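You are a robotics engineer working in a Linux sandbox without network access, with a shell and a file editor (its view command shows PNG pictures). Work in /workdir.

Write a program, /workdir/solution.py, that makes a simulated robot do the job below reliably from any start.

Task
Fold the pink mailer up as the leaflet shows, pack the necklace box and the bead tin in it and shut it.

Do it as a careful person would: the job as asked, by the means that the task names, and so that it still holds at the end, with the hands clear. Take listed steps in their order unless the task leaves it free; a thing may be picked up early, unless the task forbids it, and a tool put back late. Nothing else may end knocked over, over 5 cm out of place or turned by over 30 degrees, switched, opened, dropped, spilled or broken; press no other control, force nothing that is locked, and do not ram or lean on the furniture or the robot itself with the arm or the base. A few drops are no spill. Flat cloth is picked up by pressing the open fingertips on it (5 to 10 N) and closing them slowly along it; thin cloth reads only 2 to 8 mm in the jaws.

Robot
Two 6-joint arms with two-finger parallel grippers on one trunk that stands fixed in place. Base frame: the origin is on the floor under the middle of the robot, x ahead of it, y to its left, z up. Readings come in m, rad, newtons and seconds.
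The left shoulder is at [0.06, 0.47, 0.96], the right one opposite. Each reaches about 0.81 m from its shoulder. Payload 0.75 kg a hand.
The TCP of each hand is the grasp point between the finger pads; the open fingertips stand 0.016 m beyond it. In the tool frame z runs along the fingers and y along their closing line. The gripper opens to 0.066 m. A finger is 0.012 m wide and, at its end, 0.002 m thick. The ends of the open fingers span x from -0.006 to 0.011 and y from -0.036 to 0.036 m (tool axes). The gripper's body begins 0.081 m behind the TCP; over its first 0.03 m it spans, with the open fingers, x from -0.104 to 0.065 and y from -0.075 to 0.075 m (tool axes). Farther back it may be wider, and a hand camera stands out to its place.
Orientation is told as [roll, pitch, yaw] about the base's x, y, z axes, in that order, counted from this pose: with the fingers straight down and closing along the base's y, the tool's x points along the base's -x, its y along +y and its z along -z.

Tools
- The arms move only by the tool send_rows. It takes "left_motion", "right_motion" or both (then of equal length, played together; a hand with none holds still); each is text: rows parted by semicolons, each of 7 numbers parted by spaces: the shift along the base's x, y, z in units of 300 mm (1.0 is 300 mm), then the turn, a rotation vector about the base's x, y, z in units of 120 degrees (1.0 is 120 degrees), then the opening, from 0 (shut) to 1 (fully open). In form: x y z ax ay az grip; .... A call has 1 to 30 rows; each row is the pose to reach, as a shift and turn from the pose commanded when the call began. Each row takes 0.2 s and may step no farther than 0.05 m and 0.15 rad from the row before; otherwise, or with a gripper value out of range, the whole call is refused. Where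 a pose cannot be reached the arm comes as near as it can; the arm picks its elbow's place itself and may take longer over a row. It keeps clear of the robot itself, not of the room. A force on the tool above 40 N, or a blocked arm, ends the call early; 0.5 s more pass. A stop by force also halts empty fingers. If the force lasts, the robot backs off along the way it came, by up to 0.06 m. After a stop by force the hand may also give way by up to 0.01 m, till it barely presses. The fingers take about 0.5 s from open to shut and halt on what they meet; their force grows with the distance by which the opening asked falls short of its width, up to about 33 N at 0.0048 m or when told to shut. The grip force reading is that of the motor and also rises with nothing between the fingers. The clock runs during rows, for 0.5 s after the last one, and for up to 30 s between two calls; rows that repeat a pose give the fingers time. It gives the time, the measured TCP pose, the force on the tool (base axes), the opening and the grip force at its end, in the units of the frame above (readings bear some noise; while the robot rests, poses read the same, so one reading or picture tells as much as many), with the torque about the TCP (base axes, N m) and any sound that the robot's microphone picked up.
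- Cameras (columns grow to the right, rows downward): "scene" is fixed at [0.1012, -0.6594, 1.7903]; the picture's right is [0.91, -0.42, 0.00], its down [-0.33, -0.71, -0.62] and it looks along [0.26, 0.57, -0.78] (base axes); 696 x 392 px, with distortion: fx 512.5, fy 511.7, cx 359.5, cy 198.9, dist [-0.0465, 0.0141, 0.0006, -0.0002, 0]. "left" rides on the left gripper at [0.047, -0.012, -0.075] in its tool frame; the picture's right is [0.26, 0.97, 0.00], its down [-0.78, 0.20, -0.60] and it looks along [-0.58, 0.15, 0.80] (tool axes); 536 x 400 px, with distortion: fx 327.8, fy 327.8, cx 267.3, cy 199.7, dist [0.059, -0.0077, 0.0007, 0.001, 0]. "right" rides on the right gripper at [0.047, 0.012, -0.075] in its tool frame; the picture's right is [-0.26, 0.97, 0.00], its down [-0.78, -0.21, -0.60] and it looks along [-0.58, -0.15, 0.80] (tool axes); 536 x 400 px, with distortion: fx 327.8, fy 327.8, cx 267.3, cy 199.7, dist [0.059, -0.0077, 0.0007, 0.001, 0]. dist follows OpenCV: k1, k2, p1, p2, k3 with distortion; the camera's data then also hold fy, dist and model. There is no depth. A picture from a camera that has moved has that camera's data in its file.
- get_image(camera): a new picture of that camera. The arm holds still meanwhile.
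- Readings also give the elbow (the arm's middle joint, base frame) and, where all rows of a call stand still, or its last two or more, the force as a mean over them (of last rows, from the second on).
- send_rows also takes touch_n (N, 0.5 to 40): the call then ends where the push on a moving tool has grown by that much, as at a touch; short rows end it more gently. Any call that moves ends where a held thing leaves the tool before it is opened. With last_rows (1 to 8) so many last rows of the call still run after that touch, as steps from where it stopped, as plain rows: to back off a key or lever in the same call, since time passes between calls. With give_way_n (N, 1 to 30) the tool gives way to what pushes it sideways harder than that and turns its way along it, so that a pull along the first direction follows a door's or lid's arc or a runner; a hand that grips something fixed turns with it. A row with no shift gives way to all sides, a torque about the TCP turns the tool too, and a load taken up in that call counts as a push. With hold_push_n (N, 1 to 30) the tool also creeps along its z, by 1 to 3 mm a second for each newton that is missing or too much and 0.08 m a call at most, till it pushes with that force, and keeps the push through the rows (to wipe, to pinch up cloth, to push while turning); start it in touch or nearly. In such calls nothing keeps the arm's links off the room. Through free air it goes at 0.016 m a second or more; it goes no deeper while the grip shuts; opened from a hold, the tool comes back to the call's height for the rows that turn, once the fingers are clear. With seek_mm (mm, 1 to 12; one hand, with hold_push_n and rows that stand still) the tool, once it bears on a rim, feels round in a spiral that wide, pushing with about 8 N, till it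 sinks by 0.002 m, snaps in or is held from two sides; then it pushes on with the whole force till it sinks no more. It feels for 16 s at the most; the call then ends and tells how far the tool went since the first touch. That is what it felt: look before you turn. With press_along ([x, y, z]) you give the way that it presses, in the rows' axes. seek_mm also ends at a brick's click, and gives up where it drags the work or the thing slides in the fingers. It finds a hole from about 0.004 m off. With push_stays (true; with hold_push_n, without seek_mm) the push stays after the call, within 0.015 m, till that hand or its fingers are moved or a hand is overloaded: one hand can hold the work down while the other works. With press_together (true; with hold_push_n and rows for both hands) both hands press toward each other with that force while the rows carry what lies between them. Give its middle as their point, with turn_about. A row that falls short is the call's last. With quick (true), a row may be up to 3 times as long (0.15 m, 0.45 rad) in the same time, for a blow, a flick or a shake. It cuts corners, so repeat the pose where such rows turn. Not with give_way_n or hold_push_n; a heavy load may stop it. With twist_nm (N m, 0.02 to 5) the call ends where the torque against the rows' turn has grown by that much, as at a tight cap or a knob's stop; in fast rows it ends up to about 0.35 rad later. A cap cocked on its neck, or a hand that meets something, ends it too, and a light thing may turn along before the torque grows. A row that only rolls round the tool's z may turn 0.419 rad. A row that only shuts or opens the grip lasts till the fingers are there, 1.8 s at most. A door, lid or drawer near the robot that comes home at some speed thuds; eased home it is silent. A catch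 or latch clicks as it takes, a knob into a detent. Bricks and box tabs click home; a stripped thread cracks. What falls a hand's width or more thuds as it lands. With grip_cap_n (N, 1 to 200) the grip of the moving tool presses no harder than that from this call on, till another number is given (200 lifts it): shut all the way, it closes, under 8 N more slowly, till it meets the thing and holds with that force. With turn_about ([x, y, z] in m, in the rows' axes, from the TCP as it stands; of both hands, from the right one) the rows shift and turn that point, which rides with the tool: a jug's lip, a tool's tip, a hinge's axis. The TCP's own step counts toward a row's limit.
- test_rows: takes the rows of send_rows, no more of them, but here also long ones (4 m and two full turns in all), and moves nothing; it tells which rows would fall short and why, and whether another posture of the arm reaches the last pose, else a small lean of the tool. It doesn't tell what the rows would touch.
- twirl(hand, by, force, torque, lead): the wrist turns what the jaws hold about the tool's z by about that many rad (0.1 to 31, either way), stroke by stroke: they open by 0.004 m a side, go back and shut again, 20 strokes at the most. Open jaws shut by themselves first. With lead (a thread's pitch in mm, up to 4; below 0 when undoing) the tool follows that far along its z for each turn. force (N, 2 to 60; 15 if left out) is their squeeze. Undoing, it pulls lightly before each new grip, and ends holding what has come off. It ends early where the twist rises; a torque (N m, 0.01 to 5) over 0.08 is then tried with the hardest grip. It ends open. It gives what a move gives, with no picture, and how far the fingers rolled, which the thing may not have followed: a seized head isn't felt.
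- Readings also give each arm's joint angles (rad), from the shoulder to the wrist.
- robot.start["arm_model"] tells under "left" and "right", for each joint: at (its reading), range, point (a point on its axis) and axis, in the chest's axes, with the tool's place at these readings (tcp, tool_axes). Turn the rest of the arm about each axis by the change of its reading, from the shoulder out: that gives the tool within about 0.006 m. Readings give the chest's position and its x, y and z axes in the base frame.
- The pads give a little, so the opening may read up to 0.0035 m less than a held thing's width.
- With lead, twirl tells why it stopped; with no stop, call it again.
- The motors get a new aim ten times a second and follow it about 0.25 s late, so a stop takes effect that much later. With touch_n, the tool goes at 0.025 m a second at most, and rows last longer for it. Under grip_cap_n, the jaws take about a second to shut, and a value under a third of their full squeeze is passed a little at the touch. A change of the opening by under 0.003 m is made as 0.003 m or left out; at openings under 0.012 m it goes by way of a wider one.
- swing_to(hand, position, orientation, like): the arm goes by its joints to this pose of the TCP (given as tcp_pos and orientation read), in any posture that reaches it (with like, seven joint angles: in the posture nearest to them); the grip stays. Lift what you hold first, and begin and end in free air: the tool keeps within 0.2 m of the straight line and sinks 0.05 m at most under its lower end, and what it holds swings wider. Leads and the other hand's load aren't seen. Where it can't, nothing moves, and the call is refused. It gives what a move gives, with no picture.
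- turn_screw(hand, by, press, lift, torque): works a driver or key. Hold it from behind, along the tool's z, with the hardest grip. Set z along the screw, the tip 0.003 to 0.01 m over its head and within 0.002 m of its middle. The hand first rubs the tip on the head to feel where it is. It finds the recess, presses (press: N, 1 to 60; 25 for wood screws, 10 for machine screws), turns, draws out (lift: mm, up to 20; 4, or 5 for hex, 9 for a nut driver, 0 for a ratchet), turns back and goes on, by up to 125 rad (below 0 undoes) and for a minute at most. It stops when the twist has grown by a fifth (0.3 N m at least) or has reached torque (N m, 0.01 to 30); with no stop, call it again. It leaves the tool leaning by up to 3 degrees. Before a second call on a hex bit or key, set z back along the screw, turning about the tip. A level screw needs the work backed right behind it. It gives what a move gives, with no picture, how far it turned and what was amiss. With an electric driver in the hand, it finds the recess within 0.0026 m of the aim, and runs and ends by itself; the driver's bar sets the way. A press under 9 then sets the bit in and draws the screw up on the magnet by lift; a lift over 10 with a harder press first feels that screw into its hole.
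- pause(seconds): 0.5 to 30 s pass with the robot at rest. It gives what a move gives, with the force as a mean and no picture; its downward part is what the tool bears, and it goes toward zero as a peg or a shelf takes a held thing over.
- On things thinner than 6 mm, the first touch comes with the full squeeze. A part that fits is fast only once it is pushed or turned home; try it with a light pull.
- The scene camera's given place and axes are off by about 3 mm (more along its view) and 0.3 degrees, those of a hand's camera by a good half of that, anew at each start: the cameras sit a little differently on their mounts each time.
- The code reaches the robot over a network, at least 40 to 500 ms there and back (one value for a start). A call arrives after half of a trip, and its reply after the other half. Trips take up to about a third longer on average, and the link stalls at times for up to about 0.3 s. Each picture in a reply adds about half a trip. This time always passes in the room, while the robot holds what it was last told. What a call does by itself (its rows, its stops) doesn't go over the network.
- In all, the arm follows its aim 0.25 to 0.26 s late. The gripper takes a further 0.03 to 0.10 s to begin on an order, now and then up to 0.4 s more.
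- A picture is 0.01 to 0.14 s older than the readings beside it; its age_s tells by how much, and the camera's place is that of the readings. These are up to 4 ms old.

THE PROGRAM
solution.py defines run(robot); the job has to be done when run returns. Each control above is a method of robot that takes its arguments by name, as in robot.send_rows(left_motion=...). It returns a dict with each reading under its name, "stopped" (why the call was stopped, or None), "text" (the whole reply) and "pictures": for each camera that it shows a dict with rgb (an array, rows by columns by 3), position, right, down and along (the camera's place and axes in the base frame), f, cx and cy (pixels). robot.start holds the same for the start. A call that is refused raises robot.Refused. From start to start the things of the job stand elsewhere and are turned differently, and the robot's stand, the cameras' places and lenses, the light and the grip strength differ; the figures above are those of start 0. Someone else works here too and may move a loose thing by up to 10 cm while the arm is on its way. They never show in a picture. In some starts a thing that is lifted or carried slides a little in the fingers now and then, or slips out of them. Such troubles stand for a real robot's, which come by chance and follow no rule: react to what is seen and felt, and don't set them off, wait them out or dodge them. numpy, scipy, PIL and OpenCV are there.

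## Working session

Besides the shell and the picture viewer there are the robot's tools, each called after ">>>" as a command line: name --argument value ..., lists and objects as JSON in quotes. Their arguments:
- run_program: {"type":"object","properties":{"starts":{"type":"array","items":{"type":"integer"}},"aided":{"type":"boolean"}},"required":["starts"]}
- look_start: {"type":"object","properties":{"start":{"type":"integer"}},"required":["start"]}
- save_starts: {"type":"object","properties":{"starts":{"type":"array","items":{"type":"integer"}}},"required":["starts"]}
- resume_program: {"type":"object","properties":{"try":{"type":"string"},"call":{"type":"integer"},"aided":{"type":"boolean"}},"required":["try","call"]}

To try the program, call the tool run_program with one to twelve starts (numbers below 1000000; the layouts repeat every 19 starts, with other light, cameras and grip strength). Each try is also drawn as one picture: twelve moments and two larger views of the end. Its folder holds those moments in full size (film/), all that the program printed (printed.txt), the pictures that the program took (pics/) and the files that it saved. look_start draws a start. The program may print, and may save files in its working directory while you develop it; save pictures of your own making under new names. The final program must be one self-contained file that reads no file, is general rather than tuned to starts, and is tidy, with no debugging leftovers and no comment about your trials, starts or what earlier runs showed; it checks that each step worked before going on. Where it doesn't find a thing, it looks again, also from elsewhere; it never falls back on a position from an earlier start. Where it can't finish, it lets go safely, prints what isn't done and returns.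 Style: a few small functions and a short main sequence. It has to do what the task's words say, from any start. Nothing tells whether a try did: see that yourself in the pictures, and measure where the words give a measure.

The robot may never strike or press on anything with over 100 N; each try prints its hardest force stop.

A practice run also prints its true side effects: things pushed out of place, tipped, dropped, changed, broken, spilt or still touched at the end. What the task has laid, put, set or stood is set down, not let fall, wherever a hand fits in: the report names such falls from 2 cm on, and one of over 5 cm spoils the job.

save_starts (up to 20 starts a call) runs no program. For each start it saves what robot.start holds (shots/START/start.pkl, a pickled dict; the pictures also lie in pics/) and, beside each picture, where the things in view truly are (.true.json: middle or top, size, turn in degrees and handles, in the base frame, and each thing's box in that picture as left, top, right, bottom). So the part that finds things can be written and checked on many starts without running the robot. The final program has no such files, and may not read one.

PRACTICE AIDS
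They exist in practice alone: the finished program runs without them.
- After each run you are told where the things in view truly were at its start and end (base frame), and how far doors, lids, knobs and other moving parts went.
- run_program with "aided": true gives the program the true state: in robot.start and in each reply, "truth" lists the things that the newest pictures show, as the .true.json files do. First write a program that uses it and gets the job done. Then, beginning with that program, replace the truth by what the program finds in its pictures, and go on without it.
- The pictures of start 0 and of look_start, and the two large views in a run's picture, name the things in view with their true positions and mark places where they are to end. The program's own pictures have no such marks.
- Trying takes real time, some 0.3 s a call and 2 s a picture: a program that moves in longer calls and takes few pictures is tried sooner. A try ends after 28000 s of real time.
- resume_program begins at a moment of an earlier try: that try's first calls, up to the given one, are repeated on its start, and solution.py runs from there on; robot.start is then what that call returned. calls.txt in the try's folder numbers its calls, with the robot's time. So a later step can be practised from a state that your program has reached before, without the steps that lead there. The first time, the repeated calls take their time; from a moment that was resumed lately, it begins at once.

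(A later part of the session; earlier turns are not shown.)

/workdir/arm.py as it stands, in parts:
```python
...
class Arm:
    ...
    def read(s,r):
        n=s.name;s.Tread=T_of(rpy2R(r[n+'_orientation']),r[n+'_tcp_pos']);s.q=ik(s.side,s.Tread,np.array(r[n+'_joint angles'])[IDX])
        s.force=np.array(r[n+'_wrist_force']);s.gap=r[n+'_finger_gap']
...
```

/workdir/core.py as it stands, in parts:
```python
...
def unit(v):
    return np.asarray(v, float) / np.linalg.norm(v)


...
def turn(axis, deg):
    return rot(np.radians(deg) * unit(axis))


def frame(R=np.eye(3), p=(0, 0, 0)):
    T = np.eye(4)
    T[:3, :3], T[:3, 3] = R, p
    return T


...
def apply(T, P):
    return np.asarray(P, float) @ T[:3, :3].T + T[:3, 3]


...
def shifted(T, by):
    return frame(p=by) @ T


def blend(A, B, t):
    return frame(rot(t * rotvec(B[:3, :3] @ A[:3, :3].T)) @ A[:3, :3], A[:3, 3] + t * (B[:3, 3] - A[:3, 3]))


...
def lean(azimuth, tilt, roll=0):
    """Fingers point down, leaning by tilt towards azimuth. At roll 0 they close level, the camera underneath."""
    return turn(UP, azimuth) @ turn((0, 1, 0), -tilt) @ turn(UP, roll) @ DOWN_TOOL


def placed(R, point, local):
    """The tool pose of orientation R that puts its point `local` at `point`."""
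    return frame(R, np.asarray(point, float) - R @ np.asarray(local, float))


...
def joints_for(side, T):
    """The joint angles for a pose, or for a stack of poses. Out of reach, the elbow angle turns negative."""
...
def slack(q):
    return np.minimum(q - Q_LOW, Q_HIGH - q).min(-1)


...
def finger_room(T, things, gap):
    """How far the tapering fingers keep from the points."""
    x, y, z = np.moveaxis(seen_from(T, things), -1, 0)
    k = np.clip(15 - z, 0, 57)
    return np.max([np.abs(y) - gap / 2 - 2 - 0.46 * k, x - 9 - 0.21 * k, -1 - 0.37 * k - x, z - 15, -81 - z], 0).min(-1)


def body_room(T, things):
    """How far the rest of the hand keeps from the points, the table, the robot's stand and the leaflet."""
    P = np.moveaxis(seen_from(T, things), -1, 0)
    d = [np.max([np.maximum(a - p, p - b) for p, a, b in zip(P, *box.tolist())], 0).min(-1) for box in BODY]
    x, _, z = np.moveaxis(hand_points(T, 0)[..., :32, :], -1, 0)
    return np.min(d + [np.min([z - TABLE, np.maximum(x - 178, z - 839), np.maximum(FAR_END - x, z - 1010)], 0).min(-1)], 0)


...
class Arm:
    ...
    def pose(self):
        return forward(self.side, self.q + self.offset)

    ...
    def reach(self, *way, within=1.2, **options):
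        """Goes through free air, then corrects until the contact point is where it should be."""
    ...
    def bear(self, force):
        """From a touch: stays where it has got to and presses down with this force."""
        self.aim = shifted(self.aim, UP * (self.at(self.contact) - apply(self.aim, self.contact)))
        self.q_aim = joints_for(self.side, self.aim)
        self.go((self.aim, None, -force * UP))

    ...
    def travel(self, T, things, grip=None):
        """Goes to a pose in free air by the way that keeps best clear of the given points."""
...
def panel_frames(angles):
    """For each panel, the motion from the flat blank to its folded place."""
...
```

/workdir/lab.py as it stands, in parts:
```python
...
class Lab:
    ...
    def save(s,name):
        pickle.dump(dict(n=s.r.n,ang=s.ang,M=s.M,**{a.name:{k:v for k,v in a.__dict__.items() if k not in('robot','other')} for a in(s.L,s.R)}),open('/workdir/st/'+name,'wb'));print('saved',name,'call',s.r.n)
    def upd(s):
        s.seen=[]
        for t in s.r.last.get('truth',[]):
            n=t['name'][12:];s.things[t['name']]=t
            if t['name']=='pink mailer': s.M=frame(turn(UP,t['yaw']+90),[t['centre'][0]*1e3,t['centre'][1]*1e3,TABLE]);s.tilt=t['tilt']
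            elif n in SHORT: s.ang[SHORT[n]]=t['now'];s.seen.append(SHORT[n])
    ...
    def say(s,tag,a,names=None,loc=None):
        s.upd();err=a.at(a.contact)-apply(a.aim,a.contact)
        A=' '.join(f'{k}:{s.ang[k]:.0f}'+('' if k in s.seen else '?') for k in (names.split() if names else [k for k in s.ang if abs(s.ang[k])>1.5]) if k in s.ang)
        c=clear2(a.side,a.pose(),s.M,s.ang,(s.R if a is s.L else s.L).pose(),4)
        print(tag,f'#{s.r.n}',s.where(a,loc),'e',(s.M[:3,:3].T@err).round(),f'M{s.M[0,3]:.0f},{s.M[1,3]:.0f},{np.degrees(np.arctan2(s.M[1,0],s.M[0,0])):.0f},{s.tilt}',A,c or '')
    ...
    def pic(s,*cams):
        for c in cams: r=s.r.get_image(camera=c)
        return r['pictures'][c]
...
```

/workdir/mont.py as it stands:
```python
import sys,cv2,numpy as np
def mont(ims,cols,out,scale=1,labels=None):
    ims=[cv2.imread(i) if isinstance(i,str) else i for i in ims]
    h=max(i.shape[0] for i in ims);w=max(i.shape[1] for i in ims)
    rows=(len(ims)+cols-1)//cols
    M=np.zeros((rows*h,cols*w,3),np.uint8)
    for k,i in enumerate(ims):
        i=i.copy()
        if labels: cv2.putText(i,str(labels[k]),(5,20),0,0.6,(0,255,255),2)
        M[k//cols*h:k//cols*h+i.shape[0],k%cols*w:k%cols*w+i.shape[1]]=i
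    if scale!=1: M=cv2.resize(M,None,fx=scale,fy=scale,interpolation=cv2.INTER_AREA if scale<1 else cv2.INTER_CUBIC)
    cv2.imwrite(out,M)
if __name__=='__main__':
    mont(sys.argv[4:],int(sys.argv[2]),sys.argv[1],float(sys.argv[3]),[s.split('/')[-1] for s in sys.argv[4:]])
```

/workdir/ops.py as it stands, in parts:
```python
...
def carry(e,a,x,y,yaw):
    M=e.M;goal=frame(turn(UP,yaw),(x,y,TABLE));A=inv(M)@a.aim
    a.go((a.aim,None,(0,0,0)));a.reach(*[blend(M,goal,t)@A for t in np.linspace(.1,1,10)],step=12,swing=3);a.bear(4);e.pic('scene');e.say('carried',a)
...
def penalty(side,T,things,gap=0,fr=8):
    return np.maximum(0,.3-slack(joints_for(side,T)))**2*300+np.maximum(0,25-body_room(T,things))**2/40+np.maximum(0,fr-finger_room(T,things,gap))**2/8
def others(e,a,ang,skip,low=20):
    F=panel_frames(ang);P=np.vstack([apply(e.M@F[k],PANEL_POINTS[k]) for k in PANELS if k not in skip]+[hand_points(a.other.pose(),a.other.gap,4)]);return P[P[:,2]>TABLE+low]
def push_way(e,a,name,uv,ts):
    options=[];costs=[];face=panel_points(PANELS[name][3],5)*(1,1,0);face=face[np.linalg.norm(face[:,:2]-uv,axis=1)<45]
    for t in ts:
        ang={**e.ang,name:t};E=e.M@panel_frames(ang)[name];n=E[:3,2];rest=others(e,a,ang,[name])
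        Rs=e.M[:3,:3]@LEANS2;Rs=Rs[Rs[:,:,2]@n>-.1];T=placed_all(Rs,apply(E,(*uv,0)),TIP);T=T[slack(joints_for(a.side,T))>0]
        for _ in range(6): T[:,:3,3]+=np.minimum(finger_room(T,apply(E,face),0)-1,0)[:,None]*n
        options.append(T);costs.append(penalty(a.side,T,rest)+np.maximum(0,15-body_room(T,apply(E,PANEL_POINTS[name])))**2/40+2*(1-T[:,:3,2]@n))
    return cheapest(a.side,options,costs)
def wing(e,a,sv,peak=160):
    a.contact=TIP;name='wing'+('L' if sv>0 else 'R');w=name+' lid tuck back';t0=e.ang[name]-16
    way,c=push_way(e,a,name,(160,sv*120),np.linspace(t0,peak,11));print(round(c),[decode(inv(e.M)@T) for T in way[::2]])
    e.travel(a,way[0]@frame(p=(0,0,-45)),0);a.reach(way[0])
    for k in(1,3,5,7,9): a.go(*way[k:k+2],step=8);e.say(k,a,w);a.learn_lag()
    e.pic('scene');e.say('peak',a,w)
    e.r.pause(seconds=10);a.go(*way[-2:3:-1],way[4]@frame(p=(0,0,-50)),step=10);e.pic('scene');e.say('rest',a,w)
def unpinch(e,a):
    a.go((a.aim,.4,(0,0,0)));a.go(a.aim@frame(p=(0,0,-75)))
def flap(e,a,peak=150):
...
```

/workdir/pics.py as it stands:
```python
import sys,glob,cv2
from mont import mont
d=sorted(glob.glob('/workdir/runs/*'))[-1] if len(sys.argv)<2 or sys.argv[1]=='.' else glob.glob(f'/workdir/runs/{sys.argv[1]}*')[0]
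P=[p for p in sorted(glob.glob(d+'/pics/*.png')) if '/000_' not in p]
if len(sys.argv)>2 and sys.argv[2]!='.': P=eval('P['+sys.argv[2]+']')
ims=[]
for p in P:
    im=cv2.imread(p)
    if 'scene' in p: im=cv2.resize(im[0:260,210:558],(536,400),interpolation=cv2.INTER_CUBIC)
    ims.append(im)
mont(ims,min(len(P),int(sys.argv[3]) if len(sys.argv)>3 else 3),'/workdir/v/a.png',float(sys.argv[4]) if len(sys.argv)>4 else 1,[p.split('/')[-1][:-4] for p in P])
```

View /workdir/v/a.png

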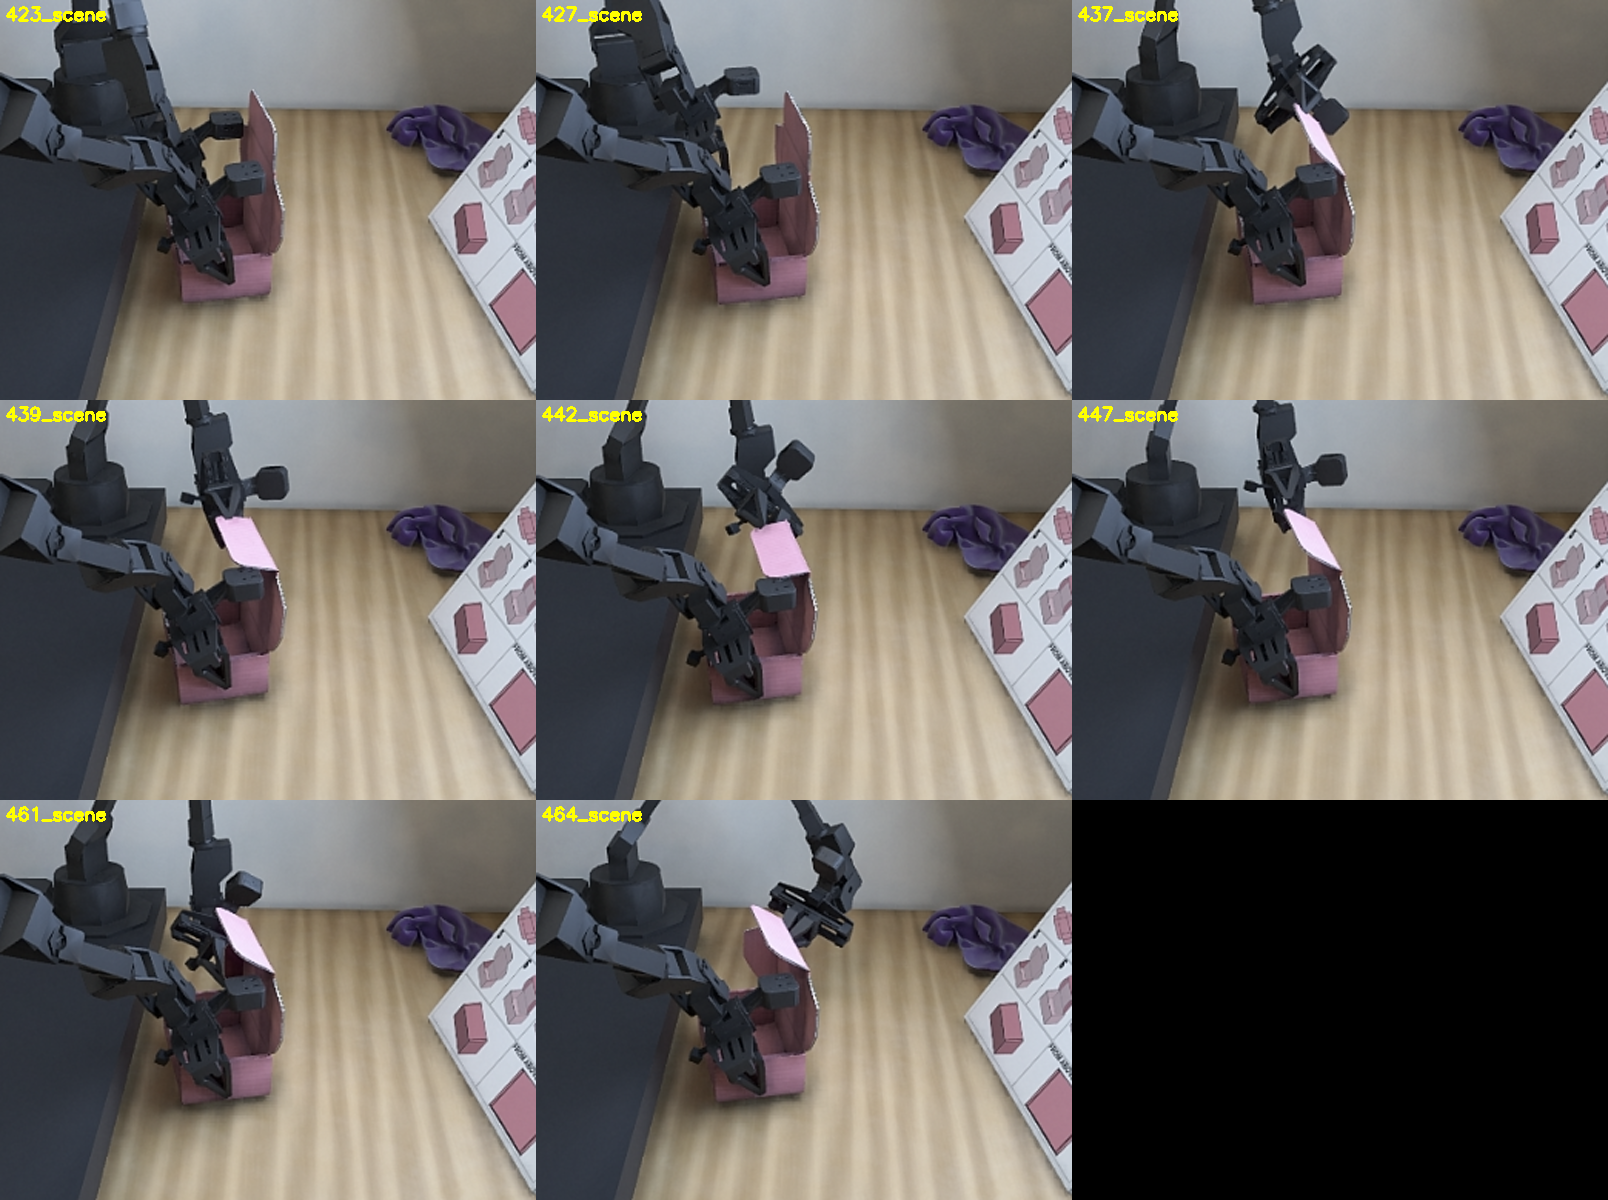

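```bash
cd /workdir && python3 - <<'EOF'
s=open('ops.py').read()
s=s.replace("face=face[np.linalg.norm(face[:,:2]-uv,axis=1)<45]","r=(face[:,:2]-PANELS[name][1])@PANELS[name][2];near=np.linalg.norm(face[:,:2]-uv,axis=1)<45;root=face[near&(r<22)];face=face[near&(r>=22)]")
s=s.replace("+np.maximum(0,15-body_room(T,apply(E,PANEL_POINTS[name])))**2/40+2*(1-T[:,:3,2]@n))","+np.maximum(0,15-body_room(T,apply(E,PANEL_POINTS[name])))**2/40+np.maximum(0,5-finger_room(T,apply(E,root),0))**2/2+3*(1-T[:,:3,2]@n))")
s+='''
def smooth(side,T):
    q=joints_for(side,np.array(T));return 10*(np.diff(q,axis=0)**2).sum()
def pinch(e,a,sv,angs):
    P=np.vstack([others(e,a,{**e.ang,**g},[],70) for g in angs]);a.contact=TIP
    C=[(u,lam,fl) for u in(-10,-25,-38) for lam in(20,30,40,50) for fl in(1,-1)]
    T=np.array([e.pose((u,sv*95,30),turn((0,1,0),-lam)@lean(-90*sv,0,90*fl)) for u,lam,fl in C]);c=penalty(a.side,T,P)+penalty(a.side,shifted(T,UP*50),P)/2+[lam/30 for _,lam,_ in C];T=T[c.argmin()];print('pinch',C[c.argmin()],round(c.min()))
    e.travel(a,shifted(T,UP*50),.45);a.reach(T);a.go((a.aim,0));a.bear(10);e.say('pinched',a);print(a.gap)
def item(e,name):
    t=e.things[name];return frame(turn(UP,t['yaw']+90),(t['centre'][0]*1e3,t['centre'][1]*1e3,t['foot_top_z'][0]*1e3))
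def pack(e,a,name,uv):
    I=item(e,name);box='box' in name;a.contact=TIP;P=others(e,a,e.ang,[],70);out=[];o=item(e,'bead tin' if box else 'necklace box')
    for az in range(0,360,180 if box else 30):
      for az2 in((0,) if box else(-30,0,20,40)):
        for lam in(14,20,26,32):
            for roll in(0,180):
                G=placed(lean(0,lam,roll),(2,0,6),TIP);A=I@frame(turn(UP,az))@G;B=e.M@frame(turn(UP,az2),(*uv,CARD))@G
                way=[shifted(blend(A,B,t),UP*80) for t in np.linspace(0,1,8)]
                c=penalty(a.side,np.array([A,B,way[0],way[-1]]),P,58).sum()+smooth(a.side,way)+lam/20+(0 if box else 20*abs(A[:3,1]@unit(o[:3,3]-I[:3,3])))
                out.append((c,(az,az2,lam,roll),A,B,way))
    c,k,A,B,way=min(out,key=lambda o:o[0]);print('pack',round(c),k)
    e.travel(a,shifted(A,UP*50),1);a.reach(shifted(A,UP*22));a.reach(A);a.go((a.aim,0),grip_cap_n=12);print('gap',a.gap)
    a.reach(*way);a.reach(shifted(B,UP*15),step=10);a.go(B,step=4);a.go((a.aim,(a.gap+8)/66),grip_cap_n=200);e.say('set',a)
    a.go(shifted(a.aim,UP*80),step=10);e.pic('scene');e.upd();print(apply(inv(e.M),item(e,name)[:3,3]),e.things[name]['yaw'])
def close(e,a):
    a.contact=TIP;w='lid tuck wingL wingR back';M=e.M
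    def W(lid,t,d1,d2,side,fl,more=0):
        F=panel_frames(dict(back=90,lid=lid,tuck=t));p1=apply(F['lid'],(244-d1,0,0));p2=apply(F['tuck'],(244+d2,0,0));y=unit(p2-p1);z=np.cross((0,1,0),y)*-1;z*=np.sign(z@((p1+p2)/2-apply(F['lid'],(244,0,0))))
        g=np.linalg.norm(p2-p1)+more;return M@placed(turn(y,side)@np.array([np.cross(y*fl,z),y*fl,z]).T,(p1+p2)/2,TIP),min(1,g/66)
    t0=e.ang['tuck'];l0=e.ang['lid']
    keys=[(l0,t,d,d) for t,d in zip(np.linspace(t0,120,5),np.linspace(28,28,5))]+[(l,120,28,28) for l in np.linspace(l0,72,9)[1:]]
    P=others(e,a,e.ang,['tuck','lid','wingL','wingR'])
    C=sorted((round(penalty(a.side,np.array([W(*k,s,f)[0] for k in keys]),P).max()+smooth(a.side,[W(*k,s,f)[0] for k in keys])+abs(s)/10),s,f) for s in(-30,-15,0,15,30) for f in(1,-1));print(C[:4]);_,s,f=C[0]
    T=W(*keys[0],s,f)[0];e.travel(a,T@frame(p=(0,0,-50)),1);a.reach(T);e.say('over',a,w)
    for k in keys: a.go(W(*k,s,f));e.say(round(k[0]),a,w)
    e.pic('scene');e.save('h1')
'''
open('ops.py','w').write(s)
EOF
cat > solution.py <<'EOF'
import sys;sys.path.insert(0,'/workdir')
from ops import *
def run(robot):
    e=Lab(robot,'f2');L,R=e.L,e.R
    unpinch(e,R);e.travel(R,frame(lean(60,20,0),(330,-200,900)));carry(e,L,320,85,22);unpinch(e,L);e.travel(L,frame(lean(-60,20,0),(330,330,900)))
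    pack(e,R,'necklace box',(5,-29));pack(e,R,'bead tin',(10,33));e.save('g0')
    pinch(e,R,-1,[dict(tuck=t) for t in(0,40,80,120)])
    flap(e,L);e.save('g1')
    wing(e,L,1,168);e.save('g2')
EOF
```

```text
(no output)
```

>>> resume_program --try "046_start10" --call 360 --aided true

```text
start 10: the program crashed; ended at 833 s after 43 calls; force stops 0; side effects: none; picture: runs/048_start10/film.png
truly, at the start (base frame, m): pink mailer middle [0.315, 0.112, 0.741], turned -89.0 degrees; necklace box middle [0.33, -0.316, 0.758], turned 129.0 degrees; pink mailer inside top [0.319, 0.112, 0.743], turned -89.0 degrees; bead tin middle [0.415, -0.257, 0.757], turned -55.0 degrees; pink mailer front wall middle [0.222, 0.11, 0.741], turned to 0.0 degrees (shut 90.0, open 0.0); pink mailer right outer wall middle [0.317, -0.018, 0.741], turned to 0.0 degrees (shut 90.0, open 0.0); pink mailer right front ear middle [0.226, -0.012, 0.741], turned to -0.0 degrees (shut 90.0, open 0.0); pink mailer right wall top middle [0.318, -0.052, 0.741], turned to 0.0 degrees (shut 90.0, open 0.0); pink mailer right inner wall middle [0.319, -0.087, 0.741], turned to 0.0 degrees (shut 90.0, open 0.0); pink mailer back wall middle [0.408, 0.114, 0.741], turned to -0.0 degrees (shut 90.0, open 0.0); pink mailer right back ear middle [0.409, -0.008, 0.741], turned to 0.0 degrees (shut 90.0, open 0.0); blue bead board middle [0.362, -0.294, 0.744], turned 125.0 degrees; pink mailer left front ear middle [0.22, 0.233, 0.741], turned to -0.0 degrees (shut 90.0, open 0.0); pink mailer left outer wall middle [0.312, 0.242, 0.741], turned to 0.0 degrees (shut 90.0, open 0.0); pink mailer left back ear middle [0.404, 0.237, 0.741], turned to 0.0 degrees (shut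 90.0, open 0.0); pink mailer left wall top middle [0.311, 0.277, 0.741], turned to 0.0 degrees (shut 90.0, open 0.0)
truly, at the end (base frame, m): pink mailer middle [0.321, 0.081, 0.741], turned -68.0 degrees; necklace box middle [0.338, 0.061, 0.753], turned -68.0 degrees; pink mailer inside top [0.325, 0.082, 0.743], turned -68.0 degrees; bead tin middle [0.415, -0.257, 0.757], turned -55.0 degrees; pink mailer left lid wing middle [0.339, 0.207, 0.865], turned to 0.0 degrees (shut 90.0, open 0.0); pink mailer left wall top middle [0.286, 0.169, 0.805], turned to 80.9 degrees (shut 90.0, open 0.0); pink mailer left outer wall middle [0.284, 0.172, 0.773], turned to 89.6 degrees (shut 90.0, open 0.0); pink mailer left inner wall middle [0.287, 0.166, 0.775], turned to 98.4 degrees (shut 90.0, open 0.0); pink mailer left front ear middle [0.254, 0.156, 0.772], turned to 89.5 degrees (shut 90.0, open 0.0); pink mailer lid middle [0.38, 0.105, 0.864], turned to 0.1 degrees (shut 90.0, open 0.0); pink mailer tuck flap middle [0.381, 0.105, 0.952], turned to -0.0 degrees (shut 90.0, open 0.0); pink mailer right lid wing middle [0.421, 0.002, 0.865], turned to -0.6 degrees (shut 90.0, open 0.0); pink mailer back wall middle [0.378, 0.104, 0.773], turned to 89.1 degrees (shut 90.0, open 0.0); pink mailer front wall middle [0.263, 0.058, 0.773], turned to 89.1 degrees (shut 90.0, open 0.0); pink mailer right wall top middle [0.356, -0.007, 0.805], turned to 80.6 degrees (shut 90.0, open 0.0); pink mailer right outer wall middle [0.357, -0.01, 0.773], turned to 89.6 degrees (shut 90.0, open 0.0)
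truly, parts that move: pink mailer front wall turns from 90 (shut) to 0 (open) degrees: 0 at the start, 0 to 89.1 on the way, 89.1 at the end; pink mailer right outer wall turns from 90 (shut) to 0 (open) degrees: 0 at the start, 0 to 89.7 on the way, 89.6 at the end; pink mailer right front ear turns from 90 (shut) to 0 (open) degrees: -0 at the start, -0 to 89.5 on the way, 89.5 at the end; pink mailer right wall top turns from 90 (shut) to 0 (open) degrees: 0 at the start, 0 to 80.7 on the way, 80.6 at the end; pink mailer right inner wall turns from 90 (shut) to 0 (open) degrees: 0 at the start, 0 to 99.7 on the way, 98.6 at the end; pink mailer back wall turns from 90 (shut) to 0 (open) degrees: -0 at the start, -0 to 89.1 on the way, 89.1 at the end; pink mailer right back ear turns from 90 (shut) to 0 (open) degrees: 0 at the start, 0 to 0 on the way, 0 at the end; pink mailer left front ear turns from 90 (shut) to 0 (open) degrees: -0 at the start, -0 to 89.8 on the way, 89.5 at the end
carried #371 [ 4.7 95.8 17.2] e [-1.  0. -1.] M321,81,22,0 front:89 outerR:90 fearR:90? topR:81 innerR:99 back:89 bearR:90? fearL:90 outerL:90 bearL:90? topL:81 innerL:99 {'d405-lid': 4}
pack 12 (0, 0, 20, 180)
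gap 49.0
set #398 [  8.9 -27.3  10.7] e [2. 2. 2.] M321,81,22,0 front:89 outerR:90 fearR:90 topR:81 innerR:99 back:89 bearR:90? fearL:90 outerL:90 bearL:90? topL:81 innerL:98 
[  8.3 -24.9   3. ] -68.0
pack 24 (240, 20, 32, 0)
!! 402 ['right hand out of reach, approached as far as the arm can: row 23 (row 23: the arm is stretched; short by 0.006 m and 0.087 rad)']
Traceback (most recent call last):
  File "solution.py", line 6, in run
    pack(e,R,'necklace box',(5,-29));pack(e,R,'bead tin',(10,33));e.save('g0')
                                     ~~~~^^^^^^^^^^^^^^^^^^^^^^^^
  File "/workdir/ops.py", line 217, in pack
    e.travel(a,shifted(A,UP*50),1);a.reach(shifted(A,UP*22));a.reach(A);a.go((a.aim,0),grip_cap_n=12);print('gap',a.gap)
                                   ~~~~~~~^^^^^^^^^^^^^^^^^^
  File "/workdir/core.py", line 257, in reach
    self.go(*way, **options)
    ~~~~~~~^^^^^^^^^^^^^^^^^
  File "/workdir/core.py", line 228, in go
    reply = self.robot.send_rows(**{self.name + "_motion": self.rows(part)}, **options)
  File "/workdir/lab.py", line 27, in call
    r=f(**kw)
  File "/workdir/dev.py", line 10, in call
    r=getattr(s.r,name)(**kw);s.last=r
Refused: row 1 steps farther than a row can; nothing moved
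```

```bash
cd /workdir && python3 - <<'EOF'
s=open('ops.py').read()
s=s.replace("    return np.maximum(0,.3-slack(joints_for(side,T)))**2*300+np.maximum(0,25-body_room(T,things))**2/40+","    s=slack(joints_for(side,T));b=body_room(T,things)\n    return np.maximum(0,.3-s)**2*300+1000*np.maximum(0,.1-s)+np.maximum(0,25-b)**2/40+5*np.maximum(0,6-b)+")
s=s.replace("+(0 if box else 20*abs(A[:3,1]@unit(o[:3,3]-I[:3,3])))","").replace("np.array([A,B,way[0],way[-1]]),P,58).sum()","np.array([A,B,shifted(A,UP*50),*way]),P,58).max()")
open('ops.py','w').write(s)
EOF
grep -n "" runs/048*/calls.txt | tail -8 | cut -c1-200
```

```text
395:395 811.5 s send_rows
396:396 812.6 s send_rows
397:397 814.3 s send_rows
398:398 815.9 s send_rows
399:399 818.5 s send_rows
400:400 819.0 s get_image
401:401 827.2 s send_rows
402:402 832.8 s send_rows
```

>>> resume_program --try "046_start10" --call 360 --aided true

```text
start 10: the program ran to its end; ended at 982 s after 115 calls; force stops 0; side effects: order box right side is still touched; order box right inner is still touched; order box front is still touched; picture: runs/049_start10/film.png
truly, at the start (base frame, m): pink mailer middle [0.315, 0.112, 0.741], turned -89.0 degrees; necklace box middle [0.33, -0.316, 0.758], turned 129.0 degrees; pink mailer inside top [0.319, 0.112, 0.743], turned -89.0 degrees; bead tin middle [0.415, -0.257, 0.757], turned -55.0 degrees; pink mailer front wall middle [0.222, 0.11, 0.741], turned to 0.0 degrees (shut 90.0, open 0.0); pink mailer right outer wall middle [0.317, -0.018, 0.741], turned to 0.0 degrees (shut 90.0, open 0.0); pink mailer right front ear middle [0.226, -0.012, 0.741], turned to -0.0 degrees (shut 90.0, open 0.0); pink mailer right wall top middle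 [0.318, -0.052, 0.741], turned to 0.0 degrees (shut 90.0, open 0.0); pink mailer right inner wall middle [0.319, -0.087, 0.741], turned to 0.0 degrees (shut 90.0, open 0.0); pink mailer back wall middle [0.408, 0.114, 0.741], turned to -0.0 degrees (shut 90.0, open 0.0); pink mailer right back ear middle [0.409, -0.008, 0.741], turned to 0.0 degrees (shut 90.0, open 0.0); blue bead board middle [0.362, -0.294, 0.744], turned 125.0 degrees; pink mailer left front ear middle [0.22, 0.233, 0.741], turned to -0.0 degrees (shut 90.0, open 0.0); pink mailer left outer wall middle [0.312, 0.242, 0.741], turned to 0.0 degrees (shut 90.0, open 0.0); pink mailer left back ear middle [0.404, 0.237, 0.741], turned to 0.0 degrees (shut 90.0, open 0.0); pink mailer left wall top middle [0.311, 0.277, 0.741], turned to 0.0 degrees (shut 90.0, open 0.0)
truly, at the end (base frame, m): pink mailer middle [0.336, 0.073, 0.759], turned -74.0 degrees; necklace box middle [0.343, 0.039, 0.77], turned -75.0 degrees; pink mailer inside top [0.339, 0.074, 0.761], turned -74.0 degrees; bead tin middle [0.292, 0.095, 0.759], turned -32.0 degrees; pink mailer right front ear middle [0.32, -0.031, 0.78], turned to 89.5 degrees (shut 90.0, open 0.0); pink mailer right inner wall middle [0.353, -0.018, 0.79], turned to 98.7 degrees (shut 90.0, open 0.0); pink mailer right outer wall middle [0.355, -0.024, 0.789], turned to 89.7 degrees (shut 90.0, open 0.0); pink mailer right wall top middle [0.346, -0.023, 0.82], turned to 81.7 degrees (shut 90.0, open 0.0); pink mailer left lid wing middle [0.328, 0.186, 0.895], turned to -1.4 degrees (shut 90.0, open 0.0); pink mailer left wall top middle [0.292, 0.159, 0.82], turned to 81.2 degrees (shut 90.0, open 0.0); pink mailer front wall middle [0.268,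 0.053, 0.77], turned to 84.5 degrees (shut 90.0, open 0.0); pink mailer left outer wall middle [0.299, 0.165, 0.789], turned to 89.6 degrees (shut 90.0, open 0.0); pink mailer left inner wall middle [0.301, 0.158, 0.79], turned to 98.0 degrees (shut 90.0, open 0.0); pink mailer right lid wing middle [0.39, -0.026, 0.895], turned to -0.6 degrees (shut 90.0, open 0.0); pink mailer left front ear middle [0.266, 0.152, 0.78], turned to 89.5 degrees (shut 90.0, open 0.0); pink mailer back wall middle [0.384, 0.087, 0.806], turned to 90.4 degrees (shut 90.0, open 0.0)
truly, parts that move: pink mailer front wall turns from 90 (shut) to 0 (open) degrees: 0 at the start, 0 to 89.2 on the way, 84.5 at the end; pink mailer right outer wall turns from 90 (shut) to 0 (open) degrees: 0 at the start, 0 to 90.4 on the way, 89.7 at the end; pink mailer right front ear turns from 90 (shut) to 0 (open) degrees: -0 at the start, -0 to 90 on the way, 89.5 at the end; pink mailer right wall top turns from 90 (shut) to 0 (open) degrees: 0 at the start, 0 to 81.7 on the way, 81.7 at the end; pink mailer right inner wall turns from 90 (shut) to 0 (open) degrees: 0 at the start, 0 to 99.7 on the way, 98.7 at the end; pink mailer back wall turns from 90 (shut) to 0 (open) degrees: -0 at the start, -0 to 90.8 on the way, 90.4 at the end; pink mailer right back ear turns from 90 (shut) to 0 (open) degrees: 0 at the start, 0 to 0 on the way, 0 at the end; pink mailer left front ear turns from 90 (shut) to 0 (open) degrees: -0 at the start, -0 to 90.8 on the way, 89.5 at the end
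carried #372 [ 4.3 96.2 17.2] e [-1.  1. -2.] M322,82,22,0 front:89 outerR:90 fearR:90? topR:81 innerR:99 back:89 bearR:90? fearL:90 outerL:90 bearL:90? topL:81 innerL:99 {'d405-lid': 4}
pack 12 (0, 0, 20, 180)
gap 48.800000000000004
set #396 [  9.2 -27.6  11.9] e [3. 3. 3.] M322,84,22,0 front:89 outerR:90 fearR:90 topR:81 innerR:99 back:89 bearR:90? fearL:90 outerL:90 bearL:90? topL:81 innerL:98 
[  4.9 -27.9   3. ] -67.0
pack 14 (330, 20, 32, 0)
gap 50.7
set #422 [15.6 33.6 11.8] e [ 4. -1.  3.] M323,83,22,0 front:89 outerR:90 fearR:90 topR:81 innerR:99 back:89 bearR:90? fearL:90 outerL:90 bearL:90? topL:81 innerL:98 {'cam-front': -5}
[14.6 36.2  3. ] -20.0
saved g0 call 424
pinch (-38, 40, -1) 1
pinched #434 [-33.5 -97.1  29.6] e [ 0. -1. -0.] M317,82,23,19 front:89 outerR:90 fearR:90 topR:81 innerR:99 back:90 bearR:90? fearL:90 outerL:90? bearL:90? topL:81 innerL:98 
8.5
[(16.0, 0, -1), (305.0, 15, -1), (452.0, 0, 1), (656.0, 15, 1), (881.0, 45, 1), (989.0, 45, -1), (1148.0, 30, -1), (1393.0, 30, 1)]
shut #445 [ 64.7  67.3 219.4] e [ 0. -1.  2.] M316,81,23,19 tuck:-0 lid:-0 back:90 wingL:0 
0.0
1 #447 [ 39.5  70.2 204.7] e [ 1.  2. -1.] M316,81,23,19 tuck:-0 lid:-0 back:90 wingL:0 
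6 #449 [ 34.8  68.9 179.9] e [4. 0. 2.] M316,81,23,19 tuck:-0 lid:4 back:91 wingL:5 
11 #451 [ 49.8  69.9 155.3] e [3. 1. 1.] M316,81,23,19 tuck:-0? lid:3 back:91 wingL:4 
rest #456 [ 29.9 139.2 185. ] e [-1.  1.  7.] M316,81,23,19 tuck:-0? lid:2 back:91 wingL:1 
saved g1 call 456
45 [(-135, 78, -85), (-135, 78, -85), (-120, 78, -80), (-105, 78, -75), (-90, 66, -90), (-90, 66, -90)]
1 #467 [ 51.2 119.7  97.1] e [ 2.  0. -2.] M317,81,23,19 wingL:1 lid:2? tuck:-0? back:91 
3 #468 [ 31.5 107.4  98.7] e [0. 1. 0.] M317,81,23,19 wingL:1 lid:2? tuck:-0? back:91 
5 #469 [16.8 98.  95.1] e [ 4.  4. -3.] M324,79,19,18 wingL:1 lid:2? tuck:-0? back:91 
7 #470 [12.2 85.2 94.6] e [ 0.  3. -4.] M330,75,18,18 wingL:-4 lid:-2 tuck:-0? back:90 
9 #471 [13.9 80.3 94.9] e [ 3.  3. -4.] M341,72,13,16 wingL:2 lid:-1 tuck:-0? back:90 
peak #472 [13.9 80.3 94.9] e [ 3.  3. -4.] M341,72,13,16 wingL:2 lid:-1? tuck:-0? back:90 
rest #475 [ 14.9 159.2 118.1] e [-6. -9.  9.] M336,73,16,16 wingL:-1 lid:-1? tuck:-0? back:90 
saved g2 call 475
```

```bash
cd /workdir && python3 - <<'EOF'
s=open('ops.py').read()
a=s.index('def pinch');b=s.index('def item')
s=s[:a]+'''def pinch(e,a,sv,angs):
    n='L' if sv>0 else 'R';P=np.vstack([others(e,a,{**e.ang,**g},[k+n for k in('outer','top','inner','fear','bear')]) for g in angs]);a.contact=TIP
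    C=[(u,lam,fl) for u in(15,5,-5,-15,-25) for lam in(20,30,40,50,58) for fl in(1,-1)]
    T=np.array([e.pose((u,sv*95,42),turn((0,1,0),-lam)@lean(-90*sv,0,90*fl)) for u,lam,fl in C]);c=penalty(a.side,T,P,30)+penalty(a.side,shifted(T,UP*40),P,30)/2+[lam/30 for _,lam,_ in C];T=T[c.argmin()];print('pinch',C[c.argmin()],round(c.min()))
    e.travel(a,shifted(T,UP*40),.45);a.reach(T);a.go((a.aim,0));a.bear(8);e.say('pinched',a);print(a.gap)
'''+s[b:]
open('ops.py','w').write(s)
EOF
cat > solution.py <<'EOF'
import sys;sys.path.insert(0,'/workdir')
from ops import *
def run(robot):
    e=Lab(robot,'g0');L,R=e.L,e.R
    pinch(e,R,-1,[dict(tuck=t) for t in(0,40,80,120)])
    flap(e,L);e.save('g1')
    wing(e,L,1,168);e.save('g2')
    pinch(e,L,1,[{}]);unpinch(e,R)
    wing(e,R,-1,168);e.save('g3')
EOF
```

```text
(no output)
```

>>> resume_program --try "049_start10" --call 424 --aided true

```text
start 10: the program crashed; ended at 1017 s after 63 calls; force stops 0; side effects: order box left side is still touched; order box left inner is still touched; picture: runs/050_start10/film.png
truly, at the start (base frame, m): pink mailer middle [0.315, 0.112, 0.741], turned -89.0 degrees; necklace box middle [0.33, -0.316, 0.758], turned 129.0 degrees; pink mailer inside top [0.319, 0.112, 0.743], turned -89.0 degrees; bead tin middle [0.415, -0.257, 0.757], turned -55.0 degrees; pink mailer front wall middle [0.222, 0.11, 0.741], turned to 0.0 degrees (shut 90.0, open 0.0); pink mailer right outer wall middle [0.317, -0.018, 0.741], turned to 0.0 degrees (shut 90.0, open 0.0); pink mailer right front ear middle [0.226, -0.012, 0.741], turned to -0.0 degrees (shut 90.0, open 0.0); pink mailer right wall top middle [0.318, -0.052, 0.741], turned to 0.0 degrees (shut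 90.0, open 0.0); pink mailer right inner wall middle [0.319, -0.087, 0.741], turned to 0.0 degrees (shut 90.0, open 0.0); pink mailer back wall middle [0.408, 0.114, 0.741], turned to -0.0 degrees (shut 90.0, open 0.0); pink mailer right back ear middle [0.409, -0.008, 0.741], turned to 0.0 degrees (shut 90.0, open 0.0); blue bead board middle [0.362, -0.294, 0.744], turned 125.0 degrees; pink mailer left front ear middle [0.22, 0.233, 0.741], turned to -0.0 degrees (shut 90.0, open 0.0); pink mailer left outer wall middle [0.312, 0.242, 0.741], turned to 0.0 degrees (shut 90.0, open 0.0); pink mailer left back ear middle [0.404, 0.237, 0.741], turned to 0.0 degrees (shut 90.0, open 0.0); pink mailer left wall top middle [0.311, 0.277, 0.741], turned to 0.0 degrees (shut 90.0, open 0.0)
truly, at the end (base frame, m): pink mailer middle [0.317, 0.084, 0.742], turned -68.0 degrees; necklace box middle [0.332, 0.058, 0.753], turned -69.0 degrees; pink mailer inside top [0.32, 0.086, 0.743], turned -68.0 degrees; bead tin middle [0.319, 0.123, 0.752], turned -22.0 degrees; pink mailer left front ear middle [0.25, 0.16, 0.772], turned to 89.6 degrees (shut 90.0, open 0.0); pink mailer left wall top middle [0.282, 0.173, 0.805], turned to 81.3 degrees (shut 90.0, open 0.0); pink mailer left inner wall middle [0.283, 0.17, 0.775], turned to 99.0 degrees (shut 90.0, open 0.0); pink mailer left outer wall middle [0.28, 0.176, 0.773], turned to 89.7 degrees (shut 90.0, open 0.0); pink mailer right wall top middle [0.352, -0.004, 0.805], turned to 81.1 degrees (shut 90.0, open 0.0); pink mailer right front ear middle [0.32, -0.017, 0.772], turned to 89.5 degrees (shut 90.0, open 0.0); pink mailer front wall middle [0.259, 0.062, 0.773], turned to 89.5 degrees (shut 90.0, open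 0.0); pink mailer left lid wing middle [0.323, 0.179, 0.866], turned to 92.9 degrees (shut 90.0, open 0.0); pink mailer right inner wall middle [0.35, -0.001, 0.775], turned to 98.1 degrees (shut 90.0, open 0.0); pink mailer right outer wall middle [0.353, -0.007, 0.773], turned to 89.6 degrees (shut 90.0, open 0.0); pink mailer right lid wing middle [0.417, 0.006, 0.865], turned to -0.6 degrees (shut 90.0, open 0.0); pink mailer back wall middle [0.374, 0.107, 0.773], turned to 89.3 degrees (shut 90.0, open 0.0)
truly, parts that move: pink mailer front wall turns from 90 (shut) to 0 (open) degrees: 0 at the start, 0 to 89.5 on the way, 89.5 at the end; pink mailer right outer wall turns from 90 (shut) to 0 (open) degrees: 0 at the start, 0 to 90 on the way, 89.6 at the end; pink mailer right front ear turns from 90 (shut) to 0 (open) degrees: -0 at the start, -0 to 89.6 on the way, 89.5 at the end; pink mailer right wall top turns from 90 (shut) to 0 (open) degrees: 0 at the start, 0 to 81.2 on the way, 81.1 at the end; pink mailer right inner wall turns from 90 (shut) to 0 (open) degrees: 0 at the start, 0 to 99.7 on the way, 98.1 at the end; pink mailer back wall turns from 90 (shut) to 0 (open) degrees: -0 at the start, -0 to 89.7 on the way, 89.3 at the end; pink mailer right back ear turns from 90 (shut) to 0 (open) degrees: 0 at the start, 0 to 0 on the way, 0 at the end; pink mailer left front ear turns from 90 (shut) to 0 (open) degrees: -0 at the start, -0 to 89.8 on the way, 89.6 at the end
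.8 98.3] e [-1.  3. -3.] M315,85,23,0 wingL:79 lid:4 tuck:88? back:90? 
7 #467 [33.5 75.4 94.6] e [-4.  3. -6.] M316,85,22,0 wingL:119 lid:-2 tuck:88? back:90? 
9 #468 [45.7 58.6 91.9] e [-6.  1. -9.] M317,85,22,0 wingL:155 lid:-2 tuck:88? back:89 
peak #469 [45.7 58.6 91.9] e [-6.  1. -9.] M317,85,22,0 wingL:155 lid:-2 tuck:88? back:89 
rest #472 [ 76.7 141.8 124.1] e [-1. -5. 13.] M318,85,22,0 wingL:93 lid:-1 tuck:88? back:89 
saved g2 call 472
pinch (-25, 20, -1) 22
pinched #484 [-24.9  94.8  41.6] e [-1.  0.  0.] M317,85,22,0 front:90 outerR:90 fearR:90 topR:81 innerR:99 back:89 bearR:90? fearL:90 outerL:90 bearL:90? topL:81 innerL:99 wingL:93 tuck:88? 
8.5
!! 485 ["right hand out of reach, approached as far as the arm can: row 1 (row 1: the arm would meet the robot's body; short by 0.01 m and 0.052 rad)"]
159 [(105, 44, -105), (90, 44, -90), (90, 66, -90), (75, 66, -95), (60, 78, -100), (60, 78, -100)]
travel right 22 0.01 [0.6 1.2 0.4 0.8 1.6 0.2]
Traceback (most recent call last):
  File "solution.py", line 9, in run
    wing(e,R,-1,168);e.save('g3')
    ~~~~^^^^^^^^^^^^
  File "/workdir/ops.py", line 177, in wing
    e.travel(a,way[0]@frame(p=(0,0,-45)),0);a.reach(way[0])
    ~~~~~~~~^^^^^^^^^^^^^^^^^^^^^^^^^^^^^^^
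  File "/workdir/lab.py", line 59, in travel
    a.travel(T,np.vstack([mailer_points(s.M,s.ang),hand_points(o.pose(),o.gap,4)]),grip)
    ~~~~~~~~^^^^^^^^^^^^^^^^^^^^^^^^^^^^^^^^^^^^^^^^^^^^^^^^^^^^^^^^^^^^^^^^^^^^^^^^^^^^
  File "/workdir/core.py", line 297, in travel
    self.reach((way[0], grip, (0, 0, 0)), *way[1:], step=42, swing=7.5)
    ~~~~~~~~~~^^^^^^^^^^^^^^^^^^^^^^^^^^^^^^^^^^^^^^^^^^^^^^^^^^^^^^^^^
  File "/workdir/core.py", line 257, in reach
    self.go(*way, **options)
    ~~~~~~~^^^^^^^^^^^^^^^^^
  File "/workdir/core.py", line 228, in go
    reply = self.robot.send_rows(**{self.name + "_motion": self.rows(part)}, **options)
  File "/workdir/lab.py", line 27, in call
    r=f(**kw)
  File "/workdir/dev.py", line 10, in call
    r=getattr(s.r,name)(**kw);s.last=r
Refused: row 7 steps farther than a row can; nothing moved
```

```bash
cd /workdir && head -20 runs/050*/printed.txt | cut -c1-200; python3 pics.py . . 3 1
```

```text
pinch (-15, 30, 1) 3
!! 433 ["right hand out of reach, approached as far as the arm can: row 2 (row 2: the arm would meet the robot's body; short by 0.005 m and 0.017 rad"]
pinched #433 [-14.8 -96.2  42.4] e [0. 0. 0.] M321,85,22,0 front:89 outerR:90 fearR:90 topR:81 innerR:100 back:89 bearR:90? fearL:90 outerL:90? bearL:90? topL:81 innerL:98 
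8.5
[(16.0, 0, -1), (215.0, 15, -1), (417.0, 0, 1), (564.0, 15, 1), (876.0, 45, 1), (986.0, 45, -1), (1064.0, 30, -1), (1304.0, 30, 1)]
shut #442 [ 67.7  66.6 219.3] e [ 2. -1.  1.] M320,85,22,0 tuck:-1 lid:0 back:89 wingL:0 
2.0
1 #444 [ 33.4  66.6 206.8] e [-6. -1.  1.] M320,85,22,0 tuck:45 lid:3 back:89 wingL:0 
6 #446 [ 25.7  65.7 175.8] e [-6. -1. -3.] M319,86,22,0 tuck:96 lid:2 back:89 wingL:0 
11 #448 [ 40.9  65.6 150.3] e [-7.  0. -4.] M319,87,22,1 tuck:145 lid:2 back:89? wingL:-29 
rest #453 [ 29.1 132.8 185.7] e [-1. -1.  7.] M317,88,21,0 tuck:88 lid:-1 back:89 wingL:-14 
saved g1 call 453
34 [(-150, 78, -90), (-150, 78, -90), (-135, 78, -85), (-105, 78, -75), (-90, 66, -90), (-90, 66, -90)]
1 #464 [ 71.4 119.5 101.4] e [2. 1. 1.] M314,86,23,0 wingL:-4 lid:2 tuck:88? back:90 
3 #465 [ 50.3 113.4 101.4] e [3. 4. 1.] M314,86,23,1 wingL:26 lid:5 tuck:88? back:90? 
5 #466 [35.7 94.8 98.3] e [-1.  3. -3.] M315,85,23,0 wingL:79 lid:4 tuck:88? back:90? 
7 #467 [33.5 75.4 94.6] e [-4.  3. -6.] M316,85,22,0 wingL:119 lid:-2 tuck:88? back:90? 
9 #468 [45.7 58.6 91.9] e [-6.  1. -9.] M317,85,22,0 wingL:155 lid:-2 tuck:88? back:89 
peak #469 [45.7 58.6 91.9] e [-6.  1. -9.] M317,85,22,0 wingL:155 lid:-2 tuck:88? back:89 
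rest #472 [ 76.7 141.8 124.1] e [-1. -5. 13.] M318,85,22,0 wingL:93 lid:-1 tuck:88? back:89 
```

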